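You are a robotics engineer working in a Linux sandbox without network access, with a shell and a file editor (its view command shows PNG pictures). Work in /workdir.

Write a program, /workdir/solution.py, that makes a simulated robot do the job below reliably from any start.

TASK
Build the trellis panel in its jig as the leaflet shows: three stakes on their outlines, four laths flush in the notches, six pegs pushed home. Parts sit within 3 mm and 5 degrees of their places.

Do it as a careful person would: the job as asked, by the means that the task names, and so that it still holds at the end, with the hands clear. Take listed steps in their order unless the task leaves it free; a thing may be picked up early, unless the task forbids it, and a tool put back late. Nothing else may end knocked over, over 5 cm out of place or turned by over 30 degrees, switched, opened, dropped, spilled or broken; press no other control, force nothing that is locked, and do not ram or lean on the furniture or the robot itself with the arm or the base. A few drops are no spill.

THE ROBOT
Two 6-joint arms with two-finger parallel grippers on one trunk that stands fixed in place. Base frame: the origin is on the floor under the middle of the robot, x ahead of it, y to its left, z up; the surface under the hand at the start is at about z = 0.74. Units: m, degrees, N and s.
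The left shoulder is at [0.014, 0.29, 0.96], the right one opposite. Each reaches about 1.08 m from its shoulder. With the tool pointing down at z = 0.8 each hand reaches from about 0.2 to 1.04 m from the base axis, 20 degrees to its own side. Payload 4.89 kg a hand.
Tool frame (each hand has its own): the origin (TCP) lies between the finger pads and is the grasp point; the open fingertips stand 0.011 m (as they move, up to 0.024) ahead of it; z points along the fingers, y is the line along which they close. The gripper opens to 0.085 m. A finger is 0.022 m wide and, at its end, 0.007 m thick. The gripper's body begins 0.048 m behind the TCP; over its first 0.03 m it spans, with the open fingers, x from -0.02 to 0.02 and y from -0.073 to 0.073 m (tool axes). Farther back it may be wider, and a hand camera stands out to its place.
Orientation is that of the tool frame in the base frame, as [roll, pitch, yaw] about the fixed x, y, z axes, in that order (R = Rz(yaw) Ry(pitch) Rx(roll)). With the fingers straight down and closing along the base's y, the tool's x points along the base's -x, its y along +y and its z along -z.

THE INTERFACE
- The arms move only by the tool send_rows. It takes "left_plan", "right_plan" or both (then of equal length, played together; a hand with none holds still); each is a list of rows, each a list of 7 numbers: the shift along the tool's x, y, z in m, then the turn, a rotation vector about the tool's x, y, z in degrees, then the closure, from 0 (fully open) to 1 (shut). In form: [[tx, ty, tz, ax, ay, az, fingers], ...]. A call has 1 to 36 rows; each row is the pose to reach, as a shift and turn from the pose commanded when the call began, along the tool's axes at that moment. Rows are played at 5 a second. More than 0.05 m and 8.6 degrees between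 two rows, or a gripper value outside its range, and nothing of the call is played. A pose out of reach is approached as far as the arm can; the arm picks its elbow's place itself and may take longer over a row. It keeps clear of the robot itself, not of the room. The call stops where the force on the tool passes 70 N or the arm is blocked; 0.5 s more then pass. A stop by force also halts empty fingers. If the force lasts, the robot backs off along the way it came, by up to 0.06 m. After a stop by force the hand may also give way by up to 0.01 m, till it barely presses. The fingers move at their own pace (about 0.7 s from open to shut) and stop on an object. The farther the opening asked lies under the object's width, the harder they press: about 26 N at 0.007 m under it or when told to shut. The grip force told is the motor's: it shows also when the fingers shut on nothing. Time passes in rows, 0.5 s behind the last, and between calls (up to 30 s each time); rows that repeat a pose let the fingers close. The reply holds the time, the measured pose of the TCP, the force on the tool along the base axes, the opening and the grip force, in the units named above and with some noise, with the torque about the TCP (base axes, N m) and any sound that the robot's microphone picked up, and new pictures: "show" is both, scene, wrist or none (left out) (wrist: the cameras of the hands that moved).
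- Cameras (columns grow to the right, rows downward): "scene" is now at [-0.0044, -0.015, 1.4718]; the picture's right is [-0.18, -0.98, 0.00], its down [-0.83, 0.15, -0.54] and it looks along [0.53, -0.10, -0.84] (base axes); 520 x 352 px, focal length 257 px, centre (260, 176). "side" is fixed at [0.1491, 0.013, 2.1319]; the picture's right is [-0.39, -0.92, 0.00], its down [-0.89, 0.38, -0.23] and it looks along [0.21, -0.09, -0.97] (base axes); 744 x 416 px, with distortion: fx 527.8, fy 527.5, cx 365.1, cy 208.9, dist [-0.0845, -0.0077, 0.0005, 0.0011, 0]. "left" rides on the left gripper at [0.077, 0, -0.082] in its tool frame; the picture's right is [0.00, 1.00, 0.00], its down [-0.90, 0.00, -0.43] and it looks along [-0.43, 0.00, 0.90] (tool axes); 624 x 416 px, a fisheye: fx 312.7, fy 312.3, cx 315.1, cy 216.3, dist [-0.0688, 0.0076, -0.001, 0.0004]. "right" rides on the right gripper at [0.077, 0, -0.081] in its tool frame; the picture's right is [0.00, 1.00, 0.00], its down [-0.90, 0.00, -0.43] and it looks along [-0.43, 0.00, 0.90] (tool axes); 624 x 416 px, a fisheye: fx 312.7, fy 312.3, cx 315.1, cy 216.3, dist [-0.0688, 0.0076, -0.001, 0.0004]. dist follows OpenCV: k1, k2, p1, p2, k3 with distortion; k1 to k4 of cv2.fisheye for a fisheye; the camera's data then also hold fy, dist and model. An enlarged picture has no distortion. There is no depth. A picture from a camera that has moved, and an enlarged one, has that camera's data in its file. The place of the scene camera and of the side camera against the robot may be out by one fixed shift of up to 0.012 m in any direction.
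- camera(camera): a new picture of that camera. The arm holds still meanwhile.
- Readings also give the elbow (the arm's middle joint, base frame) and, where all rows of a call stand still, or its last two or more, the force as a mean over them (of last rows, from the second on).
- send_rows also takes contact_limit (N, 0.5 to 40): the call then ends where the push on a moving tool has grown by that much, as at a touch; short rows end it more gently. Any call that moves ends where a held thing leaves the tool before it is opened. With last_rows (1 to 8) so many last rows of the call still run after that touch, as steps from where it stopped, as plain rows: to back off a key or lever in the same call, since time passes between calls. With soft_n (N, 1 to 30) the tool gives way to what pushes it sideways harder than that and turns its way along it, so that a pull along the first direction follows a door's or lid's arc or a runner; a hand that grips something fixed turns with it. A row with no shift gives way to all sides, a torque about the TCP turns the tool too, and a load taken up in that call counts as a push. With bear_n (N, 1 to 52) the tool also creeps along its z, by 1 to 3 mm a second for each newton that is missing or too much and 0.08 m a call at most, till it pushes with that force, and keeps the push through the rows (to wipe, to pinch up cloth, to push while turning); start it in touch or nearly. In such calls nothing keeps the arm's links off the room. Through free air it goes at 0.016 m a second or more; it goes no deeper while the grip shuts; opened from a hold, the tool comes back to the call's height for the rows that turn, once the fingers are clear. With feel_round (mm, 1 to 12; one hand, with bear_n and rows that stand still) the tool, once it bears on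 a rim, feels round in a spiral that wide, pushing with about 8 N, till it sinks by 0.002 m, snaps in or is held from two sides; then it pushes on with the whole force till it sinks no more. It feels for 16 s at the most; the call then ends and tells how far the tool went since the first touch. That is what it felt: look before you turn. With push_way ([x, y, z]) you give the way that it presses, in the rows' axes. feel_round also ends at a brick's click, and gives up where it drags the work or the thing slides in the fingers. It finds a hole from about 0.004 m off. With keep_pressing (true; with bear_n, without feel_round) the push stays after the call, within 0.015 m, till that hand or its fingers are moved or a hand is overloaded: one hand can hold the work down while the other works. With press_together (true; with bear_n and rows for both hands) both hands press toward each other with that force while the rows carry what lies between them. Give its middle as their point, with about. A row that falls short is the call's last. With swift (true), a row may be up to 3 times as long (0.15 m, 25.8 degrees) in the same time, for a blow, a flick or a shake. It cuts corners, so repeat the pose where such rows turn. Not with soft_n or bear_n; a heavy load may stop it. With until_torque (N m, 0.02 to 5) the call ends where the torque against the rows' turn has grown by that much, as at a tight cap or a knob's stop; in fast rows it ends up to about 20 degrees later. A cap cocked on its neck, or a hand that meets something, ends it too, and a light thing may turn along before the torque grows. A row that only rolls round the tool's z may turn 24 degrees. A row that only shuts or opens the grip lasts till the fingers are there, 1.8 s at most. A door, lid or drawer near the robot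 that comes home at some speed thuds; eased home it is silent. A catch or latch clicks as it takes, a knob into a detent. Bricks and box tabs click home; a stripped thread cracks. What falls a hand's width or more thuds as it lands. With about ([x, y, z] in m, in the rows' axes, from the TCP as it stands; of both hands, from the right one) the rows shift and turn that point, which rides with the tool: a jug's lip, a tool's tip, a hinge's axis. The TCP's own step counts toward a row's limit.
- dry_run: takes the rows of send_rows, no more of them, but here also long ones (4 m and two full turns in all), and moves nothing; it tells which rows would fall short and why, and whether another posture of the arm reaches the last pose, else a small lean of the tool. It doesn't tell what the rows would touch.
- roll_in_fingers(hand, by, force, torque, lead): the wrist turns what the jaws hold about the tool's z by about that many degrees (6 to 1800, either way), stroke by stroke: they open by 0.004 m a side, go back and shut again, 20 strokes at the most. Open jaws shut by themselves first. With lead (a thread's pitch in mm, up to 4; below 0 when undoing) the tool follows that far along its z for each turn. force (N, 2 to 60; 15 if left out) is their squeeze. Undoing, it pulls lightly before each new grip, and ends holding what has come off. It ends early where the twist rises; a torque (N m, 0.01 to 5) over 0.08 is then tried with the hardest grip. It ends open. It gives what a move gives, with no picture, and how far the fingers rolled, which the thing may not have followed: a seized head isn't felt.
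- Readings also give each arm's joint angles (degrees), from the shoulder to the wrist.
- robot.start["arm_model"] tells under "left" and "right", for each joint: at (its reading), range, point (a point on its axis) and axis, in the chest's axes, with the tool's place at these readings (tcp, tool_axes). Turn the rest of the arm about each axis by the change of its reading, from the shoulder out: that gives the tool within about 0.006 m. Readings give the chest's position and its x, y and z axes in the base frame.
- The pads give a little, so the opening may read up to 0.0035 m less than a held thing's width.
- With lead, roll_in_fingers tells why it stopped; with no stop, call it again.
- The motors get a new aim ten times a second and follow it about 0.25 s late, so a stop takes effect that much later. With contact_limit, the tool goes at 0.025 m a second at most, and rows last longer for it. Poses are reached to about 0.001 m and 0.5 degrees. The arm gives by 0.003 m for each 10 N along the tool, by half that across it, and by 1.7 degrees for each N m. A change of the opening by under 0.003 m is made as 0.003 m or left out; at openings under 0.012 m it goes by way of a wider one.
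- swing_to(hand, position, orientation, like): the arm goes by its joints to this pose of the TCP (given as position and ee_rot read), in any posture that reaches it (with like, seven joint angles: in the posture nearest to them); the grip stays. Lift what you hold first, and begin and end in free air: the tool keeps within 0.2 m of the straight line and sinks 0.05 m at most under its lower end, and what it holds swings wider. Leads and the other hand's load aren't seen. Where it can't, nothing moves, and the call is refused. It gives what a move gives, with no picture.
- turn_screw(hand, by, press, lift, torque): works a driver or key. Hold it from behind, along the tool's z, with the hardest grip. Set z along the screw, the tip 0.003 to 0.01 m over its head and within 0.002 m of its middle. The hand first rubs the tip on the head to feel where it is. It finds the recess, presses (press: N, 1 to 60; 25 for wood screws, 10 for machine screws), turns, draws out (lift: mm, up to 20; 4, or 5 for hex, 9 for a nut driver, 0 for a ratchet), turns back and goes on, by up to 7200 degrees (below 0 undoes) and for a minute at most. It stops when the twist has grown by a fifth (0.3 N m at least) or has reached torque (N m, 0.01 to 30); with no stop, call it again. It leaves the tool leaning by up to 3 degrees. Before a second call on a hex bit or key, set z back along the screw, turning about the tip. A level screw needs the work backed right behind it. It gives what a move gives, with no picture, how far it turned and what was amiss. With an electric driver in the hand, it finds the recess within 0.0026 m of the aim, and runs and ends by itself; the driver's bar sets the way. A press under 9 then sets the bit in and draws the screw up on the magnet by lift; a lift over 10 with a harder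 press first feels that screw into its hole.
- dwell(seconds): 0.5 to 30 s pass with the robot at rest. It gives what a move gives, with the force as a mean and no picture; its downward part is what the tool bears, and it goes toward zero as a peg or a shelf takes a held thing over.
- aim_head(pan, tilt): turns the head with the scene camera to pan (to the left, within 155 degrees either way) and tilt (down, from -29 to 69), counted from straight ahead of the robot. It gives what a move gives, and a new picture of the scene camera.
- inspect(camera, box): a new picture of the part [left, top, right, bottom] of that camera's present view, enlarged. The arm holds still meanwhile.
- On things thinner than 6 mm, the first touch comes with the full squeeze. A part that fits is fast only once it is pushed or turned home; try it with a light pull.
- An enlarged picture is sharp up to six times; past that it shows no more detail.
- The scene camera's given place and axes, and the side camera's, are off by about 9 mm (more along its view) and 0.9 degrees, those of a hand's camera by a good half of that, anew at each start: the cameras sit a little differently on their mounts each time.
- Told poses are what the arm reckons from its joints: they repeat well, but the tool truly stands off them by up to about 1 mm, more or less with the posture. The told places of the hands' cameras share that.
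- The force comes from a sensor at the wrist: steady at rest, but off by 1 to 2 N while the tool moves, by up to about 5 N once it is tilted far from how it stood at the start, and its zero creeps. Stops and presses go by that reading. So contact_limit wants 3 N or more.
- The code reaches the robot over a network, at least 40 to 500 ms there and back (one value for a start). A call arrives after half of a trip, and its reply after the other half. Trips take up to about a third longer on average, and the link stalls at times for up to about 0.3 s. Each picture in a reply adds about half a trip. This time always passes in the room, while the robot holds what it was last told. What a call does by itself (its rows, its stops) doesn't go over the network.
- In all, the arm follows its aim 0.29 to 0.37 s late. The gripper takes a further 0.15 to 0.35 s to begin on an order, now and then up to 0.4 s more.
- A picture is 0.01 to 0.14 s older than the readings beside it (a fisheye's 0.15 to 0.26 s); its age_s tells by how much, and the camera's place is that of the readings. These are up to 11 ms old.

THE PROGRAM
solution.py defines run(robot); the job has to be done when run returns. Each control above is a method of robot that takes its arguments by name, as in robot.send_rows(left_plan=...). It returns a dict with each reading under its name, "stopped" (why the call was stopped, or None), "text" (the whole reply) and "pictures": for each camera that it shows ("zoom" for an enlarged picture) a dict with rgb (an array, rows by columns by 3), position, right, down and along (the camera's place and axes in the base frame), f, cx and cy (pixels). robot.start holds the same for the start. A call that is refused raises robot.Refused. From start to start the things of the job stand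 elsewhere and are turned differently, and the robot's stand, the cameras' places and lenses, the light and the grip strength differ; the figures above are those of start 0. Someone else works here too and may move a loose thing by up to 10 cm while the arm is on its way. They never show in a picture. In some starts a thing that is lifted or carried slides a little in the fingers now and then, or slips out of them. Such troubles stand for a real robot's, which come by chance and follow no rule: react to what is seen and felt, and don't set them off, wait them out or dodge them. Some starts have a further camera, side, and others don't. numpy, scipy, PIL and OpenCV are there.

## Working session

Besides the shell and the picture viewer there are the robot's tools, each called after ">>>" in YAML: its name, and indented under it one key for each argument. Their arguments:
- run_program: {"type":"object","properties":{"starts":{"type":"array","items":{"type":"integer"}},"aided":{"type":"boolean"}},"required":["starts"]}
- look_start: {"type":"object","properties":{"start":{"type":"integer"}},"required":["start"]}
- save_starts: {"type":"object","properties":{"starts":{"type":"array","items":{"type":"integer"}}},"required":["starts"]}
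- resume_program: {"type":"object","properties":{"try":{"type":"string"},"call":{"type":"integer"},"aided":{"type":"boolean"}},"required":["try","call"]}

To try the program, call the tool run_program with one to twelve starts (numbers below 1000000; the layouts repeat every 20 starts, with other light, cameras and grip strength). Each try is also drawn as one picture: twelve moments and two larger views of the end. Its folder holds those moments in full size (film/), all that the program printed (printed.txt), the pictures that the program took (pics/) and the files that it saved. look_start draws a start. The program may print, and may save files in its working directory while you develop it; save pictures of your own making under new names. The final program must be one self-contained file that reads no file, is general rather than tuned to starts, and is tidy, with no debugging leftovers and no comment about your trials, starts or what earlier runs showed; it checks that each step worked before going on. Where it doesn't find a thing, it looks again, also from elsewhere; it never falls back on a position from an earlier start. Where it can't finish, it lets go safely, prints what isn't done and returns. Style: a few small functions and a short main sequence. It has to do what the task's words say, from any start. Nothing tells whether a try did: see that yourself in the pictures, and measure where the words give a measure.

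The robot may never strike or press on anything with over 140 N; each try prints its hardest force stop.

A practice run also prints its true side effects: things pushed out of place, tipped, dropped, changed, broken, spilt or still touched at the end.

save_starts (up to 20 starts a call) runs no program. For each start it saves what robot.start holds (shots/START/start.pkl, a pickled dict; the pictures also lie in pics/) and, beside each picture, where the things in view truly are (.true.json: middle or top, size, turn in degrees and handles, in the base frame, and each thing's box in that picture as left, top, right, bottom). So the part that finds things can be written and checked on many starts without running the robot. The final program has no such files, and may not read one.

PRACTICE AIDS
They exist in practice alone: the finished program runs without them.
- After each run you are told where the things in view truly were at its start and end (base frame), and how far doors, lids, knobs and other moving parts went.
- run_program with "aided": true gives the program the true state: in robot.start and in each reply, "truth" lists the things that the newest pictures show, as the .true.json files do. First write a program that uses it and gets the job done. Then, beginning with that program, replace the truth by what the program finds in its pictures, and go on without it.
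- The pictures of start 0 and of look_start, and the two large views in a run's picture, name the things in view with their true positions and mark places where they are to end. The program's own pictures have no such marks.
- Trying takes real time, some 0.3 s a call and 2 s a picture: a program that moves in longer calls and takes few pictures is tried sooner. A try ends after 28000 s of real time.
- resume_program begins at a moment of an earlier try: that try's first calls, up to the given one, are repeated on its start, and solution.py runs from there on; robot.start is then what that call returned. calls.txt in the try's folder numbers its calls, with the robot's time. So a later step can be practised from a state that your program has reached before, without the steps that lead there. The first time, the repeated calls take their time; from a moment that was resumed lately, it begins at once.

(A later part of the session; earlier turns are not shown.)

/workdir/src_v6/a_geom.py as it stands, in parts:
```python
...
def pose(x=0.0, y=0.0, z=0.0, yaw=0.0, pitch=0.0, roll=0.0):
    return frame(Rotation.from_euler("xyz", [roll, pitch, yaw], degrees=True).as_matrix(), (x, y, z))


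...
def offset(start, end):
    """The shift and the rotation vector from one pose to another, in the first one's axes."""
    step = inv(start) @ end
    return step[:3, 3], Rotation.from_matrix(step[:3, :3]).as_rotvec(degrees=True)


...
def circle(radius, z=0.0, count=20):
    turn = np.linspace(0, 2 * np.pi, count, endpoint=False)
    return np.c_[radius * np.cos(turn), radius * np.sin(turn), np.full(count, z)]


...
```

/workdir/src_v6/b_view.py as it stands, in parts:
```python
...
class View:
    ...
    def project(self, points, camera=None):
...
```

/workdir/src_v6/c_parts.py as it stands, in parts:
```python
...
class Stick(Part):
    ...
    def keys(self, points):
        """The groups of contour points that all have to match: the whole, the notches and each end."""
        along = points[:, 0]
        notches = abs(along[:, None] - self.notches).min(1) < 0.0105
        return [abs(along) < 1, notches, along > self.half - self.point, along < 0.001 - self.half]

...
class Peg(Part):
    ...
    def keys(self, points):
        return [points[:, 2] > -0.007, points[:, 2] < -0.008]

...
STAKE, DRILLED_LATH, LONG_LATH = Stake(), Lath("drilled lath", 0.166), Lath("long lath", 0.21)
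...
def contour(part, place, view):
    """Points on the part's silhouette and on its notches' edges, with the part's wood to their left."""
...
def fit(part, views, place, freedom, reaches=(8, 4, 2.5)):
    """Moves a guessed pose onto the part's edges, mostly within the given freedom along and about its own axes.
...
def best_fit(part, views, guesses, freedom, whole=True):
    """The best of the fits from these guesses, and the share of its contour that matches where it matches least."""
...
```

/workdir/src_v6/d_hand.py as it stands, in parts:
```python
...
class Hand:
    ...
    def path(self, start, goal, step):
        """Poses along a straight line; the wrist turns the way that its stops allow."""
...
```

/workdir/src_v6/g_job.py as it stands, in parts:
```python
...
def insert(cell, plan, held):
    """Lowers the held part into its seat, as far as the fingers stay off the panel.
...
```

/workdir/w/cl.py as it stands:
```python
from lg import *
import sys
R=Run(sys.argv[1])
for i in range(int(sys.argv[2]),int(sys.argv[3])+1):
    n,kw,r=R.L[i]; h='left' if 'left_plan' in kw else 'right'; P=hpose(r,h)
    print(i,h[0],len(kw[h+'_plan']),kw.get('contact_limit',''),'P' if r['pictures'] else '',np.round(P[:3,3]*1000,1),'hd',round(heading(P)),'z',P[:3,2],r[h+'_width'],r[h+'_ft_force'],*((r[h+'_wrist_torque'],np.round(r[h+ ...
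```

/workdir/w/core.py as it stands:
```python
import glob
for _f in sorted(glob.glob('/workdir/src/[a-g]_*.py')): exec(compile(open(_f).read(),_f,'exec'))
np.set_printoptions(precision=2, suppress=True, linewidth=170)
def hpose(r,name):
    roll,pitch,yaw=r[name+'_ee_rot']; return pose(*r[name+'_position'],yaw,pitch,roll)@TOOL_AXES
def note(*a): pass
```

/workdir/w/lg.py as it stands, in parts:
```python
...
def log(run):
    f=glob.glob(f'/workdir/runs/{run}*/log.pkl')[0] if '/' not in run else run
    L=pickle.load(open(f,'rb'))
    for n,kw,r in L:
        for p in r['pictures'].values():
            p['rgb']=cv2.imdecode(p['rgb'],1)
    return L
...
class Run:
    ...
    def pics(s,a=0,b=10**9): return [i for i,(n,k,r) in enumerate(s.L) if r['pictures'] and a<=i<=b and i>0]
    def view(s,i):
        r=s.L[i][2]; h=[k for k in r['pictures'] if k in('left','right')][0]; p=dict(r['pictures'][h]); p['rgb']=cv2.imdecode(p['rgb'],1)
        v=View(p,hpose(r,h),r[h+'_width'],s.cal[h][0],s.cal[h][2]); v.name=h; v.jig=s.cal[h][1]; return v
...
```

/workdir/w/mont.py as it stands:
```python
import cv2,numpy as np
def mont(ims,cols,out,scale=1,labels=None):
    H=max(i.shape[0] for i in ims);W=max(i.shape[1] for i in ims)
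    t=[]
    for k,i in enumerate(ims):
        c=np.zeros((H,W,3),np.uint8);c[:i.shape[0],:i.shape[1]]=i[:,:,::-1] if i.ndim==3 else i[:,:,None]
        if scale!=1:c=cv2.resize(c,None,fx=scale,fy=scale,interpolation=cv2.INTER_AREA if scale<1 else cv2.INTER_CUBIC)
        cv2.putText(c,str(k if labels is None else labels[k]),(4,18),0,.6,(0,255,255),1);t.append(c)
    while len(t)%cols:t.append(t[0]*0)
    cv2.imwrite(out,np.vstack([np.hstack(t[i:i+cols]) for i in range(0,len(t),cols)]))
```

View /workdir/runs/041_start120/film.png

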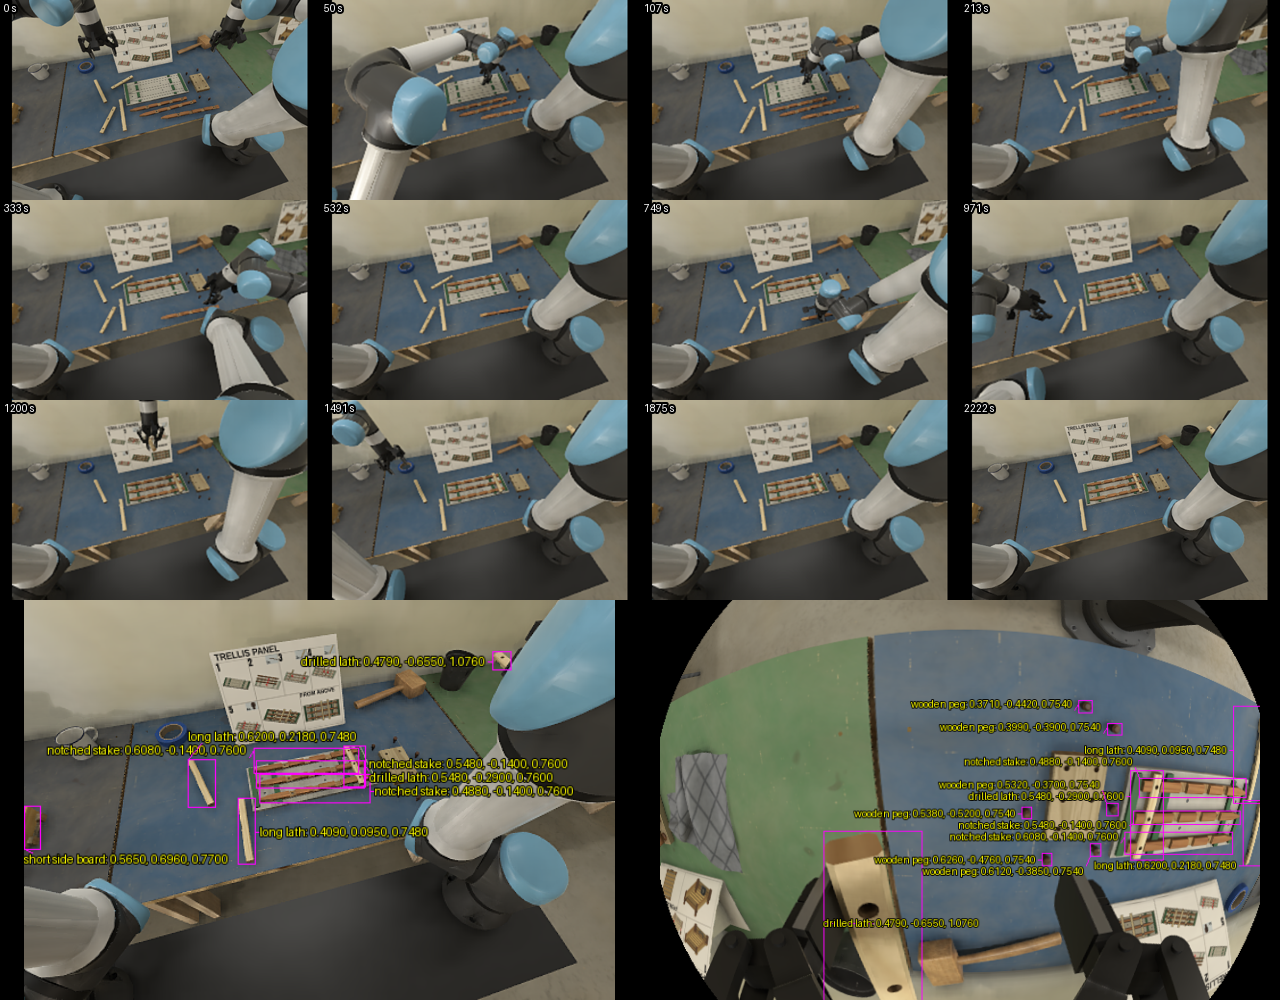

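```bash
cd /workdir && cat runs/041_start120/notes.txt | cut -c1-170 | sed -n '70,110p'; cd w; python cl.py 041_start120 446 560 | cut -c1-150
```

```text
498 lowered [ 0.22 -0.76  8.42]
499 rubbed [ 0.61 -0.67  8.3 ]
504 in hand [-0.68  0.01 -0.02] [-0.    0.02  0.  ] 0.82
509 lowered [ 0.58 -0.27  8.27]
510 rubbed [ 1.38 -0.08  8.35]
515 in hand [0.38 0.   0.01] [-0.   -0.13  0.01] 0.792
520 lowered [ 1.56 -0.39  2.  ]
521 rubbed [ 1.96 -0.19  1.79]
532 pressed 8 -6.587 0.7
533 FAILED the drilled lath's top is -7 mm from its place
543 examined drilled lath [494.05 -57.59 748.  ] [500.85 -64.24 768.76] 178.199 [0.   0.02 1.  ] 30 0.813
547 plans aside:1.4,right,-2,1.00,0.036
551 hover 0.888
557 grip 0.145 0.021 43.4
576 examined drilled lath [460.84 -20.97 748.  ] [469.55 -19.46 747.82] -90.642 [-0.  0.  1.] 0 0.136
595 examined drilled lath [401.46  94.95 748.  ] [387.29  94.81 744.66] 0.506 [ 0.01 -0.07  1.  ] 120 0.22
601 examined drilled lath [642.57 223.75 748.  ] [640.48 224.54 745.47] 17.271 [0.02 0.05 1.  ] 120 0.226
607 examined drilled lath [272.46 271.95 748.  ] [272.46 271.95 748.  ] 92.5 [0. 0. 1.] 0 0
614 examined drilled lath [851.85  84.51 748.  ] [840.71  80.36 747.97] -178.255 [-0.  0.  1.] 0 0.116
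621 examined drilled lath [ 272.46 -556.05  748.  ] [ 272.46 -556.05  748.  ] 90.0 [0. 0. 1.] 0 0
621 FAILED no loose drilled lath was found
636 examined drilled lath [602.45 215.64 748.  ] [598.91 211.63 748.01] 16.667 [-0. -0.  1.] 0 0.286
650 examined drilled lath [434.45  98.64 748.  ] [431.75  95.33 748.12] 0.368 [0. 0. 1.] 0 0.246
657 examined drilled lath [758.45 -72.36 748.  ] [758.45 -72.36 748.  ] 90.0 [0. 0. 1.] 0 0
663 examined drilled lath [ 533.46 -276.34  748.  ] [ 547.19 -288.98  760.12] 179.636 [0.   0.02 1.  ] 0 0.486
669 examined drilled lath [ 578.45 -117.36  748.  ] [ 566.22 -123.68  776.85] -90.416 [0.01 0.09 1.  ] 0 0.148
675 examined drilled lath [ 469.47 -153.7   748.  ] [ 469.92 -156.11  747.9 ] -90.482 [0. 0. 1.] 0 0.125
681 examined drilled lath [ 518.45 -117.36  748.  ] [ 506.01 -109.49  777.35] 89.763 [ 0.01 -0.07  1.  ] 0 0.129
687 examined drilled lath [467.45 -48.36 748.  ] [469.86 -44.7  747.88] -90.649 [-0.  0.  1.] 0 0.211
687 FAILED no loose drilled lath was found
698 examined drilled lath [602.72 210.8  748.  ] [598.92 211.37 748.05] -163.355 [0. 0. 1.] 0 0.254
718 examined drilled lath [434.72  93.8  748.  ] [431.73  95.36 748.13] 0.378 [0. 0. 1.] 0 0.246
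725 examined drilled lath [ 466.9  -152.27  748.  ] [ 470.15 -157.95  747.85] -90.684 [-0.  0.  1.] 0 0.123
732 examined drilled lath [749.72   0.8  748.  ] [749.72   0.8  748.  ] 90.0 [0. 0. 1.] 0 0
739 examined drilled lath [ 618.98 -545.15  748.  ] [ 618.98 -545.15  748.  ] 162.5 [0. 0. 1.] 0 0
745 examined drilled lath [ 625.9  -155.27  748.  ] [ 630.33 -168.75  737.59] -90.471 [0.01 0.19 0.98] 90 0.352
752 examined drilled lath [271.16 275.68 748.  ] [256.15 279.42 749.14] 94.394 [0.3  0.03 0.95] 60 0.103
759 examined drilled lath [ 511.54 -114.05  748.  ] [ 508.84 -126.7   788.85] 71.451 [ 0.04 -0.02  1.  ] 0 0.114
765 examined drilled lath [ 857.35 -541.71  748.  ] [ 860.01 -542.55  763.5 ] 138.829 [0.3  0.02 0.95] 0 0.154
771 examined drilled lath [467.72 -44.2  748.  ] [470.47 -44.52 747.94] -90.335 [-0.  0.  1.] 0 0.148
778 examined drilled lath [547.54  62.95 748.  ] [543.84  57.59 747.92] -179.957 [ 0. -0.  1.] 90 0.28
446 l 9   [371.2 192.2 822.2] hd -30 z [-0.  0.  1.] 0.0852 [-0.3, 0.7, 0.0] 
447 l 1   [370.3 193.8 816.9] hd -30 z [ 0. -0.  1.] 0.0852 [-0.8, -0.5, 0.5] 
448 l 3   [370.3 193.8 816.9] hd -30 z [ 0. -0.  1.] 0.0324 [-0.9, -0.2, 0.8] 
449 l 2  P [370.3 193.8 816.9] hd -30 z [ 0. -0.  1.] 0.0324 [-1.1, -0.1, 0.7] 
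450 l 4   [370.3 192.6 787.8] hd -30 z [ 0. -0.  1.] 0.0324 [-0.4, 0.2, 1.4] 
451 l 3   [370.1 192.7 787.9] hd -30 z [-0.  0.  1.] 0.0324 [-0.8, 0.1, 0.8] 
452 l 3   [370.7 193.7 787.9] hd -30 z [ 0.   -0.01  1.  ] 0.0324 [-0.7, 0.2, 0.6] 
453 l 3   [370.3 192.9 786.8] hd -30 z [ 0. -0.  1.] 0.0324 [-0.6, 0.3, 0.1] 
454 l 7 4.0  [370.4 192.9 768.2] hd -30 z [-0.  0.  1.] 0.0324 [-1.1, -0.6, 0.0] 
455 l 3   [370.4 192.9 768.3] hd -30 z [-0.  0.  1.] 0.0201 [-0.9, -0.7, -0.2] 
456 l 3   [370.3 192.9 787.4] hd -30 z [-0.  0.  1.] 0.0201 [-0.6, -0.4, -0.6] 
457 l 2   [370.3 192.8 823. ] hd -30 z [-0.  0.  1.] 0.0201 [-0.9, -0.3, -0.2] 
458 l 8   [519.  -65.4 822.4] hd 0 z [-0.01 -0.    1.  ] 0.0201 [-0.7, 1.1, 0.1] 
459 l 1   [518.  -65.  815.8] hd 0 z [-0.01 -0.    1.  ] 0.0201 [-0.6, -0.1, 0.4] 
460 l 2  P [518.1 -65.  816. ] hd 0 z [-0.01 -0.    1.  ] 0.0201 [-0.3, -0.2, 0.2] 
461 l 4   [523.3 -64.5 792.3] hd 0 z [-0.01  0.01  1.  ] 0.0201 [-0.8, 0.6, 0.2] 
462 l 3   [523.1 -65.3 792.2] hd 0 z [-0. -0.  1.] 0.0201 [-1.0, 0.3, 0.0] 
463 l 3   [524.2 -65.1 792. ] hd 0 z [-0.01  0.01  1.  ] 0.0201 [-1.0, -0.4, 0.6] 
464 l 3   [523.2 -64.5 791.7] hd 0 z [-0. -0.  1.] 0.0201 [-0.4, -0.6, -0.4] 
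465 l 9 6  [523.6 -65.1 788.2] hd 0 z [-0.01 -0.    1.  ] 0.0201 [-0.6, -0.6, 1.6] row 6 (
466 l 19   [524.1 -65.5 788. ] hd 0 z [-0.02  0.    1.  ] 0.0201 [-0.4, 0.7, 9.9] 
467 l 2   [523.3 -65.1 798.2] hd 0 z [-0.01 -0.    1.  ] 0.0201 [-0.8, 0.1, -0.2] 
468 l 2   [523.  -65.3 822. ] hd 0 z [-0.01 -0.    1.  ] 0.0201 [0.0, -0.3, -0.2] 
469 l 1   [524.4 -64.5 822.2] hd 0 z [-0.01 -0.    1.  ] 0.0201 [-1.5, -0.4, 0.3] 
470 l 1   [523.2 -65.1 815.1] hd 0 z [-0.01 -0.    1.  ] 0.0201 [-0.3, -0.4, -0.1] 
471 l 2  P [523.2 -65.1 815.2] hd 0 z [-0.01 -0.    1.  ] 0.0201 [-0.7, -0.3, 0.1] 
472 l 4   [523.4 -64.8 792.4] hd 0 z [-0.02  0.    1.  ] 0.0201 [-0.2, 0.3, 0.9] 
473 l 3   [522.5 -65.6 791.6] hd 0 z [-0.01  0.    1.  ] 0.0201 [-1.0, 0.0, 0.2] 
474 l 3   [522.9 -64.7 791.4] hd 0 z [-0.01 -0.    1.  ] 0.0201 [-0.5, -0.3, -0.1] 
475 l 3   [523.8 -64.8 792.3] hd 0 z [-0.01 -0.    1.  ] 0.0201 [-0.7, -0.5, -0.1] 
476 l 9 6  [523.7 -65.5 788. ] hd 0 z [-0.02  0.    1.  ] 0.0201 [-0.5, 0.8, 1.2] row 6 (
477 l 19   [524.  -65.7 787.9] hd 0 z [-0.02  0.    1.  ] 0.0201 [-3.2, 2.7, 12.2] 
478 l 2   [523.5 -65.2 797.5] hd 0 z [-0.02  0.    1.  ] 0.0201 [-0.7, 0.0, -0.1] 
479 l 2   [523.6 -65.  822.3] hd 0 z [-0.02  0.    1.  ] 0.0201 [-0.2, 0.5, -1.0] 
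480 l 1   [522.7 -64.9 822.3] hd 0 z [-0.02  0.    1.  ] 0.0201 [-0.3, 0.1, -0.4] 
481 l 1   [523.  -64.8 814.3] hd 0 z [-0.01 -0.    1.  ] 0.0201 [-0.8, 0.0, 0.8] 
482 l 2  P [523.1 -64.8 814.5] hd 0 z [-0.01 -0.    1.  ] 0.0201 [-0.8, 0.3, 0.6] 
483 l 4   [524.9 -65.4 791.8] hd 0 z [-0.02  0.    1.  ] 0.0201 [-1.0, 0.4, 0.6] 
484 l 3   [525.1 -64.6 791.7] hd 0 z [-0.02  0.    1.  ] 0.0201 [-1.3, 0.1, 0.4] 
485 l 3   [525.2 -64.7 791.6] hd 0 z [-0.02  0.    1.  ] 0.0201 [-0.5, -0.7, -0.2] 
486 l 3   [524.8 -65.8 791.7] hd 0 z [-0.03 -0.01  1.  ] 0.0201 [0.2, 0.5, -0.1] 
487 l 9 6  [524.8 -65.4 788.2] hd 0 z [-0.02  0.    1.  ] 0.0201 [-0.7, 0.7, 1.8] row 6 (
488 l 19   [525.4 -65.7 788.1] hd 0 z [-0.03 -0.    1.  ] 0.0201 [-1.8, 2.3, 11.3] 
489 l 2   [524.8 -65.3 798.4] hd 0 z [-0.02  0.    1.  ] 0.0201 [-0.7, -0.3, 0.5] 
490 l 2   [525.1 -65.5 822.4] hd 0 z [-0.02  0.    1.  ] 0.0201 [-0.9, 0.2, 0.0] 
491 l 1   [523.7 -64.9 821.1] hd 0 z [-0.02  0.    1.  ] 0.0201 [-0.9, 0.0, 0.5] 
492 l 1   [523.8 -65.2 814.9] hd 0 z [-0.02  0.    1.  ] 0.0201 [-1.5, 0.4, 0.2] 
493 l 2  P [523.9 -65.2 815. ] hd 0 z [-0.02  0.    1.  ] 0.0201 [-1.6, 0.2, 0.2] 
494 l 4   [522.5 -64.9 791. ] hd 0 z [-0.03 -0.01  1.  ] 0.0201 [-1.2, 0.4, 0.5] 
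495 l 3   [522.7 -64.6 792.1] hd 0 z [-0.03  0.    1.  ] 0.0201 [-1.4, 0.5, 0.2] 
496 l 3   [522.7 -64.6 792.1] hd 0 z [-0.03  0.    1.  ] 0.0201 [-1.1, 0.5, 0.4] 
497 l 3   [522.6 -65.6 791.1] hd 0 z [-0.03 -0.    1.  ] 0.0201 [0.4, 0.8, 0.5] 
498 l 9 6  [522.6 -65.8 788. ] hd 0 z [-0.03 -0.    1.  ] 0.0201 [-0.6, 0.4, 1.8] row 6 (
499 l 19   [523.  -65.7 787.9] hd 0 z [-0.03  0.    1.  ] 0.0201 [-2.6, 2.9, 11.8] 
500 l 2   [522.9 -65.6 798.1] hd 0 z [-0.03 -0.    1.  ] 0.0201 [-1.0, 0.5, -0.2] 
501 l 2   [522.5 -65.1 821.6] hd 0 z [-0.03 -0.    1.  ] 0.0201 [-0.3, -0.4, -0.2] 
502 l 1   [523.8 -65.2 821.8] hd 0 z [-0.03  0.01  1.  ] 0.0201 [-0.2, 0.3, -0.1] 
503 l 1   [524.  -64.5 814. ] hd 0 z [-0.03 -0.    1.  ] 0.0201 [-1.2, 0.9, 0.4] 
504 l 2  P [524.  -64.5 814.2] hd 0 z [-0.03 -0.    1.  ] 0.0201 [-1.3, 0.7, 0.7] 
505 l 4   [523.  -64.4 791.7] hd 0 z [-0.03  0.    1.  ] 0.0201 [-0.5, 0.1, 0.1] 
506 l 3   [523.3 -63.8 791.6] hd 0 z [-0.03  0.    1.  ] 0.0201 [-1.1, -1.0, 0.0] 
507 l 3   [523.2 -64.  791.5] hd 0 z [-0.03 -0.    1.  ] 0.0201 [-1.1, 0.0, -0.4] 
508 l 3   [523.2 -64.  791.5] hd 0 z [-0.03 -0.    1.  ] 0.0201 [-1.0, 0.0, -0.5] 
509 l 9 6  [523.5 -64.1 787.9] hd 0 z [-0.02  0.    1.  ] 0.0201 [-0.5, 0.2, 1.6] row 6 (
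510 l 19   [524.3 -63.9 788. ] hd 0 z [-0.03  0.    1.  ] 0.0201 [0.8, 0.8, 9.0] 
511 l 2   [523.6 -63.8 797. ] hd 0 z [-0.02  0.    1.  ] 0.0201 [0.1, 0.0, -0.9] 
512 l 2   [523.2 -63.5 822.3] hd 0 z [-0.02  0.    1.  ] 0.0201 [-0.4, 0.1, 0.3] 
513 l 1   [524.1 -64.9 822. ] hd 0 z [-0.03  0.    1.  ] 0.0201 [-1.0, 0.9, 0.5] 
514 l 1   [523.3 -64.6 814.9] hd 0 z [-0.02 -0.    1.  ] 0.0201 [-0.8, 0.2, -0.1] 
515 l 2  P [523.3 -64.6 815.1] hd 0 z [-0.02 -0.    1.  ] 0.0201 [-0.8, 0.6, 0.1] 
516 l 4   [522.7 -66.5 795.6] hd 0 z [-0.04 -0.    1.  ] 0.0201 [-2.9, 2.5, 11.5] 
517 l 3   [523.  -66.8 795.5] hd 0 z [-0.04  0.    1.  ] 0.0201 [-7.4, 5.0, 20.9] 
518 l 3   [523.4 -66.5 795. ] hd 0 z [-0.03  0.01  1.  ] 0.0201 [-7.9, 4.0, 27.5] 
519 l 3   [524.1 -66.9 792.9] hd 0 z [-0.03  0.    1.  ] 0.0204 [-6.9, 0.9, 28.8] 
520 l 10 6  [525.  -66.6 781.6] hd 0 z [-0.03 -0.    1.  ] 0.0201 [-0.8, 0.5, -0.1] row 10 
521 l 19   [525.4 -66.4 781.4] hd 0 z [-0.04 -0.    1.  ] 0.0201 [2.2, -1.8, 8.4] 
522 l 3   [525.4 -66.3 781.4] hd 0 z [-0.03 -0.    1.  ] 0.0285 [0.2, -0.2, 0.5] 
523 l 5   [524.6 -65.9 816.3] hd 0 z [-0.03 -0.01  1.  ] 0.0288 [-0.4, -0.1, -0.1] 
524 l 1   [524.8 -65.9 834.8] hd 0 z [-0.03 -0.01  1.  ] 0.0285 [-0.7, 0.0, 0.0] 
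525 l 3   [608.2 -65.  834.3] hd 0 z [ 0. -0.  1.] 0.0285 [-0.9, 0.4, 0.6] 
526 l 1   [607.7 -64.6 822.7] hd 0 z [ 0. -0.  1.] 0.0285 [-0.4, 1.1, 0.6] 
527 l 3   [607.7 -64.5 822.7] hd 0 z [0.   0.01 1.  ] 0.0 [-0.3, -0.3, 0.5] 
528 l 3   [607.5 -64.7 807.2] hd 0 z [ 0. -0.  1.] 0.0 [0.1, 0.1, 0.3] 
529 l 3   [608.6 -64.7 807.5] hd 0 z [ 0. -0.  1.] 0.0 [0.3, 0.0, 0.2] 
530 l 3   [607.4 -65.4 807.2] hd 0 z [0.   0.01 1.  ] 0.0 [-0.1, 0.9, 0.5] 
531 l 3   [607.5 -64.7 807.4] hd 0 z [ 0. -0.  1.] 0.0 [0.0, 0.4, -0.1] 
532 l 15 8  [607.7 -64.9 785.7] hd 0 z [ 0. -0.  1.] 0.0 [-0.3, 0.1, 0.7] 
533 l 3   [607.9 -64.9 810.9] hd 0 z [ 0. -0.  1.] 0.0 [-0.3, -0.1, 0.0] 
534 l 2   [607.6 -64.9 833.4] hd 0 z [ 0. -0.  1.] 0.0 [-0.4, 0.0, 0.2] 
535 l 19   [ 417.7  619.5 1079. ] hd 0 z [-0. -0.  1.] 0.0 [-0.3, 0.2, -0.1] 
536 r 13   [ 598.3 -139.6 1036.6] hd 0 z [0.17 0.   0.99] 0.0852 [0.4, 0.6, -0.5] 
537 r 2  P [ 598.3 -140.  1036.8] hd 0 z [0.17 0.   0.99] 0.0852 [0.6, 0.3, -0.4] 
538 r 15   [ 477.8 -102.5  926.1] hd 70 z [-0.12 -0.35  0.93] 0.0852 [0.7, 0.2, 0.6] 
539 r 2  P [ 477.8 -102.6  926. ] hd 70 z [-0.12 -0.35  0.93] 0.0852 [0.8, 0.3, 0.8] 
540 r 11   [447.1 -56.8 926.1] hd 0 z [-0.38  0.    0.93] 0.0852 [-0.4, -1.3, 0.6] 
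541 r 2  P [447.3 -57.  926.2] hd 0 z [-0.38  0.    0.93] 0.0852 [-0.1, -1.1, 0.6] 
542 r 11   [477.9 -13.7 926. ] hd -70 z [-0.13  0.35  0.93] 0.0852 [-0.8, -0.4, -0.4] 
543 r 2  P [477.9 -13.8 926.2] hd -70 z [-0.13  0.35  0.93] 0.0852 [-0.8, -0.5, -0.4] 
544 r 16   [ 417.8 -619.9 1078.8] hd 0 z [-0. -0.  1.] 0.0852 [0.6, 0.9, -0.2] 
545 l 16   [ 389.9    0.2 1007.4] hd 0 z [0.17 0.   0.98] 0.0 [0.3, 0.8, 0.4] 
546 l 3   [ 390.     0.4 1007.4] hd 0 z [0.17 0.   0.98] 0.0852 [0.3, 0.7, 0.1] 
547 l 2  P [ 390.     0.4 1007.4] hd 0 z [0.17 0.   0.98] 0.0852 [0.2, 0.7, 0.2] 
548 l 16   [ 419.7  619.5 1081.7] hd 0 z [0. 0. 1.] 0.0852 [-1.3, -0.1, -0.4] 
549 r 16   [442.6 -62.6 836.4] hd -2 z [0.   0.02 1.  ] 0.0852 [0.1, 0.2, -0.5] 
550 r 3   [442.3 -62.4 836.3] hd -2 z [0.   0.02 1.  ] 0.0357 [0.3, 0.4, -0.7] 
551 r 2  P [442.3 -62.4 836.3] hd -2 z [0.   0.02 1.  ] 0.0357 [0.3, 0.3, -0.7] 
552 r 4   [441.4 -62.  808.2] hd -2 z [0.   0.02 1.  ] 0.0357 [0.5, 0.8, -0.2] 
553 r 3   [440.5 -61.7 808.3] hd -2 z [0.   0.01 1.  ] 0.0357 [0.5, 1.3, -0.3] 
554 r 3   [441.4 -62.1 807.2] hd -2 z [0.   0.02 1.  ] 0.0357 [0.3, 1.1, -0.7] 
555 r 3   [440.4 -61.9 808.2] hd -2 z [0.   0.02 1.  ] 0.0357 [-0.1, 1.0, -0.6] 
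556 r 7 4.0  [441.1 -62.5 787.3] hd -2 z [0.   0.02 1.  ] 0.0357 [-0.1, 0.7, 0.4] 
557 r 3   [441.3 -62.6 787.7] hd -2 z [0.01 0.01 1.  ] 0.0213 [0.7, 1.2, 1.4] 
558 r 3   [441.1 -62.8 807.1] hd -2 z [0.01 0.01 1.  ] 0.0213 [0.4, 0.6, -1.4] 
559 r 1   [441.  -62.9 822.5] hd -2 z [0.01 0.01 1.  ] 0.0213 [0.2, 0.5, -1.0] 
560 r 9   [ 348.3 -121.5  821.9] hd 60 z [0. 0. 1.] 0.0213 [0.3, 0.8, -0.4] 
```

```bash
cd /workdir/w; python cl.py 041_start120 560 575 | cut -c1-150; cat v3.py; python - <<'E'
from lg import *
R=Run('041_start120')
ims=[]
for i in (449,460,471,515,537,541,551,568,570,572):
    if not R.L[i][2]['pictures']: print('nopic',i); continue
    v=R.view(i); im=v.picture['rgb'].copy(); cv2.putText(im,str(i),(5,25),0,0.8,(255,255,0),2); ims.append(im)
print(R.pics(551,600))
while len(ims)%3: ims.append(ims[0]*0)
cv2.imwrite('a.png',np.vstack([np.hstack(ims[k:k+3]) for k in range(0,len(ims),3)])[...,::-1])
E
```

```text
560 r 9   [ 348.3 -121.5  821.9] hd 60 z [0. 0. 1.] 0.0213 [0.3, 0.8, -0.4] 
561 r 2   [ 348.9 -121.8  786.9] hd 60 z [-0.01 -0.    1.  ] 0.0213 [0.4, 0.6, -0.1] 
562 r 15 3  [ 348.8 -122.   768.2] hd 60 z [ 0. -0.  1.] 0.0213 [0.5, 1.1, 0.3] row 15 
563 r 3   [ 348.9 -121.9  768.1] hd 60 z [0.   0.01 1.  ] 0.0291 [0.4, 0.0, -0.4] 
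564 r 5   [ 348.3 -122.3  808.5] hd 60 z [0.   0.01 1.  ] 0.0291 [0.4, 0.7, -1.0] 
565 r 2   [ 348.1 -122.2  834.4] hd 60 z [0. 0. 1.] 0.0291 [0.2, 1.2, -1.2] 
566 r 11   [ 598.6 -140.  1039.1] hd 0 z [0.17 0.   0.99] 0.0291 [0.9, 1.7, -1.2] 
567 r 3   [ 598.6 -140.1 1039. ] hd 0 z [0.17 0.   0.99] 0.0849 [0.8, 1.4, -1.1] 
568 r 2  P [ 598.6 -140.1 1039. ] hd 0 z [0.17 0.   0.99] 0.0849 [0.7, 1.2, -1.1] 
569 r 5   [ 419.8 -140.  1027. ] hd 0 z [0.17 0.   0.99] 0.0849 [0.9, 1.0, -1.5] 
570 r 2  P [ 420.  -139.9 1026.7] hd 0 z [0.17 0.   0.99] 0.0849 [1.2, 1.0, -1.6] 
571 r 15   [444.4 -65.4 926.6] hd 70 z [-0.13 -0.35  0.93] 0.0849 [0.6, 0.0, 0.6] 
572 r 2  P [444.4 -65.5 926.7] hd 70 z [-0.13 -0.35  0.93] 0.0849 [0.6, 0.1, 0.7] 
573 r 10   [413.6 -20.7 925.2] hd 0 z [-0.38 -0.    0.93] 0.0849 [-0.3, -1.0, 0.4] 
574 r 2  P [413.7 -20.9 925.2] hd 0 z [-0.38 -0.01  0.93] 0.0849 [-0.5, -0.8, 0.2] 
575 r 11   [444.9  23.8 925.9] hd -70 z [-0.13  0.35  0.93] 0.0849 [-0.3, -0.4, -1.4] 
from lg import *
import sys
# run:call:x,y,z:size
ims=[];lab=[]
for a in sys.argv[1:]:
    run,i,c,size,*n=a.split(':'); R=Run(run.replace('_','_start')); size=int(size)
    for k in R.pics(0,int(i))[-int(n[0]) if n else -1:]:
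        ims.append(cv2.resize(crop(R.view(k),np.array(c.split(','),float)/1000,size,4),(450,450),interpolation=cv2.INTER_AREA)); lab.append(f'{run}:{k}')
mont(ims,4,'a.png',1,lab)
[551, 568, 570, 572, 574, 576, 578, 581, 583, 586, 588, 591, 593, 595, 597, 599]
```

View /workdir/w/a.png

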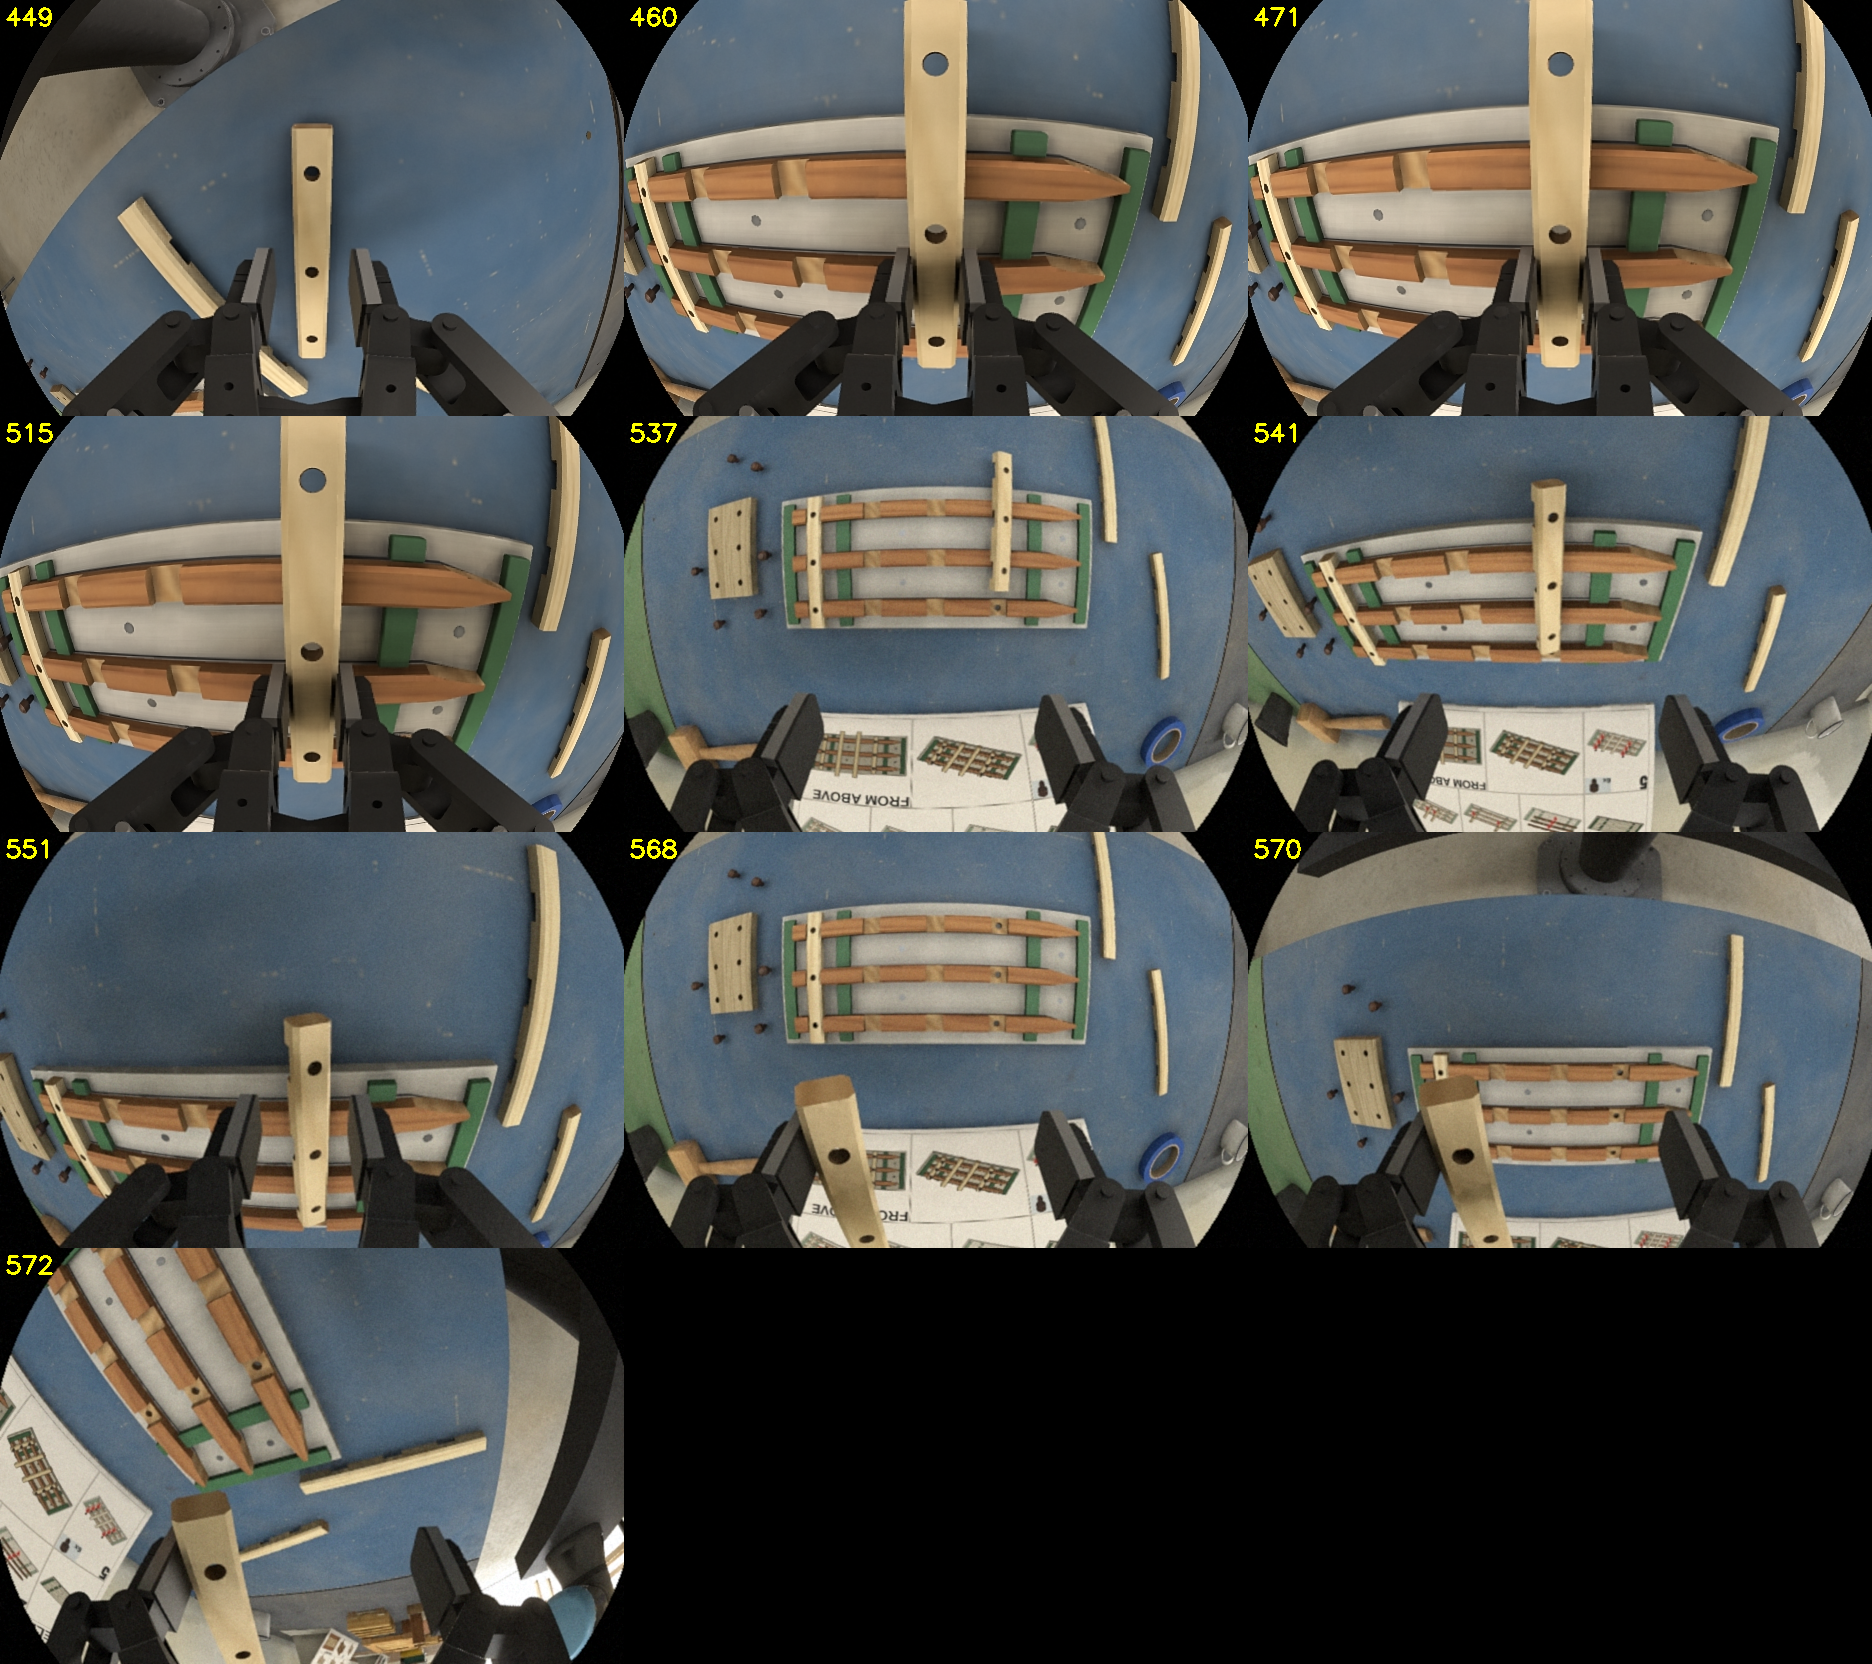

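```bash
cd /workdir/w; cat > /tmp/t.py <<'E'
import sys; sys.path.insert(0,'/workdir/w')
from lg import *
R=Run('041_start120')
part=DRILLED_LATH
ims=[]
for i in (408,460,515):
    v=R.view(i); hp=v.hand_pose
    base=pose(0.03,0,-0.019)
    print(i)
    res=[]
    for x in np.arange(-0.075,0.04,0.005):
        place,m=best_fit(part,[v],[hp@pose(x)@base],part.play_in_hand,whole=False)
        pl,pts,hits=fit(part,[v],place,part.play_in_hand,(3,2))
        ends=[round(float(hits[g].mean()),2) if g.any() else None for g in part.keys(pts)]
        sh,tu=offset(hp@base,place)
        print('  ',round(x*1000),sh*1000,tu,round(m,3),ends)
        res.append((m,place))
    pl=max(res,key=lambda r:r[0])[1]
    im=cv2.resize(v.picture['rgb'],None,fx=2,fy=2,interpolation=cv2.INTER_CUBIC)
    for P,col in ((pl,(255,0,0)),(hp@base,(0,255,0))):
        for q in v.project(contour(part,P,v)[0]): cv2.circle(im,tuple(np.int32(q*2)),1,col,-1)
    ims.append(im[:,400:850])
for i in (568,572):
    v=R.view(i); ims.append(cv2.resize(v.picture['rgb'][208:416,130:280],None,fx=4,fy=4,interpolation=cv2.INTER_CUBIC))
cv2.imwrite('a.png',np.hstack(ims)[...,::-1])
E
python /tmp/t.py
```

```text
408
   -75 [-72.88   0.44  -0.36] [ 0.   -0.24 -0.28] 0.455 [0.49, 0.72, 0.0, None]
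   -70 [-68.73   0.42  -0.31] [ 0.   -0.15 -0.28] 0.45 [0.5, 0.73, 0.0, None]
   -65 [-63.99   0.4   -0.27] [ 0.   -0.18 -0.32] 0.483 [0.5, 0.69, 0.0, None]
   -60 [-58.63   0.38  -0.09] [-0.   -0.27 -0.29] 0.508 [0.46, 0.62, 0.0, None]
   -55 [-51.09   0.34  -0.19] [ 0.   -0.31 -0.29] 0.526 [0.5, 0.62, 0.0, None]
   -50 [-45.11   0.32  -0.12] [ 0.   -0.35 -0.28] 0.5 [0.53, 0.58, 0.0, 0.14]
   -45 [-45.21   0.31  -0.21] [-0.   -0.32 -0.31] 0.529 [0.52, 0.52, 0.0, 0.14]
   -40 [-37.6    0.27  -0.07] [-0.   -0.23 -0.28] 0.66 [0.68, 0.37, 0.0, 0.29]
   -35 [-33.39   0.24  -0.16] [ 0.   -0.07 -0.31] 0.674 [0.7, 0.47, None, 0.25]
   -30 [-31.36   0.23  -0.21] [ 0.   -0.17 -0.31] 0.664 [0.68, 0.53, None, 0.14]
   -25 [-26.41   0.2   -0.22] [ 0.   -0.16 -0.32] 0.683 [0.68, 0.52, None, 0.38]
   -20 [-19.3    0.16  -0.22] [ 0.   -0.19 -0.31] 0.654 [0.65, 0.68, None, 0.13]
   -15 [-16.75   0.14  -0.17] [ 0.   -0.13 -0.3 ] 0.696 [0.7, 0.81, None, 0.19]
   -10 [-9.28  0.11 -0.19] [ 0.   -0.07 -0.32] 0.696 [0.69, 0.75, None, 0.18]
   -5 [-8.4   0.1  -0.23] [ 0.   -0.12 -0.32] 0.655 [0.66, 0.77, None, 0.0]
   0 [-0.49  0.04 -0.22] [ 0.   -0.1  -0.32] 0.914 [0.92, 0.92, None, 1.0]
   5 [3.51 0.05 0.05] [ 0.   -0.13 -0.31] 0.866 [0.86, 1.0, None, 0.64]
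   10 [ 4.92  0.04 -0.09] [ 0.   -0.18 -0.31] 0.729 [0.81, 1.0, None, 0.43]
   15 [ 8.98  0.03 -0.05] [ 0.   -0.21 -0.3 ] 0.766 [0.75, 1.0, None, 0.32]
   20 [13.1   0.   -0.03] [ 0.   -0.22 -0.3 ] 0.755 [0.74, 0.94, None, 0.32]
   25 [19.57 -0.03  0.01] [ 0.   -0.08 -0.31] 0.763 [0.7, 1.0, None, 0.19]
   30 [29.54 -0.09  0.07] [ 0.    0.18 -0.31] 0.75 [0.74, 1.0, None, 0.3]
   35 [33.56 -0.1   0.07] [ 0.    0.3  -0.25] 0.712 [0.71, 0.7, None, 0.27]
460
   -75 [-78.49  -0.26   0.06] [0.   0.05 0.33] 0.827 [0.84, 0.78, 0.29, None]
   -70 [-72.99  -0.22   0.07] [0.   0.1  0.33] 0.841 [0.83, 0.83, 0.0, None]
   -65 [-64.76  -0.18   0.08] [0.   0.02 0.33] 0.824 [0.84, 0.89, 0.0, None]
   -60 [-57.91  -0.14   0.05] [-0.    0.11  0.32] 0.922 [0.9, 0.94, None, None]
   -55 [-53.18  -0.11   0.  ] [-0.    0.14  0.32] 0.878 [0.89, 0.97, None, None]
   -50 [-51.76  -0.11   0.05] [-0.    0.11  0.32] 0.888 [0.87, 0.97, None, None]
   -45 [-45.28  -0.07   0.01] [-0.    0.08  0.32] 0.777 [0.79, 0.93, None, 0.0]
   -40 [-41.71  -0.05   0.03] [-0.    0.08  0.32] 0.772 [0.79, 0.96, None, 0.0]
   -35 [-37.47  -0.02   0.01] [-0.    0.11  0.32] 0.77 [0.8, 1.0, None, 0.0]
   -30 [-27.5    0.03  -0.04] [-0.    0.12  0.32] 0.799 [0.8, 0.83, None, 0.25]
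   -25 [-25.35   0.04  -0.02] [-0.    0.15  0.31] 0.803 [0.8, 0.88, None, 0.14]
   -20 [-23.3    0.05  -0.05] [-0.    0.12  0.31] 0.692 [0.7, 0.78, None, 0.07]
   -15 [-17.92   0.07  -0.09] [0.   0.05 0.32] 0.774 [0.77, 0.75, None, 0.0]
   -10 [-14.17   0.1   -0.11] [-0.    0.07  0.31] 0.784 [0.79, 0.64, None, 0.19]
   -5 [-8.5   0.13 -0.14] [-0.    0.17  0.31] 0.777 [0.8, 0.75, None, 0.35]
   0 [-5.5   0.14 -0.12] [0.   0.21 0.31] 0.816 [0.83, 0.85, None, 0.39]
   5 [ 0.15  0.17 -0.12] [-0.    0.12  0.3 ] 0.703 [0.68, 0.85, None, 0.09]
   10 [ 4.14  0.19 -0.08] [-0.    0.18  0.3 ] 0.682 [0.74, 0.96, None, 0.41]
   15 [ 8.3   0.21 -0.05] [0.   0.11 0.3 ] 0.718 [0.72, 1.0, None, 0.43]
   20 [12.95  0.24 -0.01] [-0.    0.08  0.3 ] 0.675 [0.7, 1.0, None, 0.38]
   25 [17.66  0.27  0.02] [-0.    0.03  0.31] 0.707 [0.68, 1.0, None, 0.38]
   30 [22.    0.29 -0.  ] [0.   0.06 0.3 ] 0.687 [0.68, 1.0, None, 0.41]
   35 [28.49  0.35 -0.09] [-0.   -0.01  0.35] 0.633 [0.68, 1.0, None, 0.27]
515
   -75 [-74.15   0.01   1.59] [-0.    1.25 -0.  ] 0.836 [0.84, 0.79, 0.0, None]
   -70 [-67.57  -0.     1.46] [-0.    1.29 -0.  ] 0.828 [0.84, 0.85, 0.0, None]
   -65 [-61.14  -0.     1.24] [-0.    1.4  -0.01] 0.795 [0.8, 0.95, 0.0, None]
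   -60 [-56.07   0.     1.18] [-0.    1.48  0.  ] 0.9 [0.9, 0.94, None, None]
   -55 [-53.21   0.01   1.14] [-0.    1.44  0.  ] 0.881 [0.9, 1.0, None, None]
   -50 [-51.11   0.01   1.11] [-0.    1.45  0.01] 0.897 [0.89, 0.94, None, None]
   -45 [-45.83   0.01   0.98] [-0.    1.38  0.  ] 0.793 [0.82, 0.97, None, 0.0]
   -40 [-42.41   0.01   0.9 ] [-0.    1.39  0.  ] 0.809 [0.8, 0.96, None, 0.0]
   -35 [-37.94   0.     0.74] [-0.    1.37 -0.  ] 0.809 [0.83, 1.0, None, 0.0]
   -30 [-32.68   0.     0.59] [-0.    1.36 -0.01] 0.803 [0.8, 1.0, None, 0.0]
   -25 [-26.05   0.     0.44] [-0.    1.29  0.  ] 0.754 [0.75, 0.78, None, 0.18]
   -20 [-24.63   0.     0.38] [ 0.    1.26 -0.  ] 0.73 [0.74, 0.78, None, 0.07]
   -15 [-20.65   0.01   0.3 ] [-0.   1.3 -0. ] 0.766 [0.81, 0.72, None, 0.1]
   -10 [-14.92  -0.     0.11] [ 0.    1.26 -0.  ] 0.807 [0.79, 0.73, None, 0.1]
   -5 [-9.91  0.    0.04] [-0.   1.3  0. ] 0.79 [0.78, 0.83, None, 0.17]
   0 [-6.62  0.    0.01] [ 0.    1.21 -0.  ] 0.792 [0.76, 0.77, None, 0.17]
   5 [-1.43  0.   -0.  ] [-0.    1.11  0.  ] 0.742 [0.74, 0.85, None, 0.35]
   10 [2.6  0.01 0.06] [0.   1.06 0.01] 0.719 [0.73, 0.96, None, 0.36]
   15 [7.05 0.01 0.09] [ 0.    0.92 -0.  ] 0.69 [0.7, 1.0, None, 0.36]
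   20 [10.84  0.02 -0.  ] [0.   0.81 0.01] 0.709 [0.7, 1.0, None, 0.35]
   25 [16.05  0.   -0.06] [ 0.    0.68 -0.  ] 0.69 [0.72, 1.0, None, 0.39]
   30 [20.87  0.01 -0.18] [-0.    0.57  0.02] 0.654 [0.69, 1.0, None, 0.32]
   35 [24.97 -0.01 -0.35] [ 0.    0.33 -0.01] 0.642 [0.67, 1.0, None, 0.35]
```

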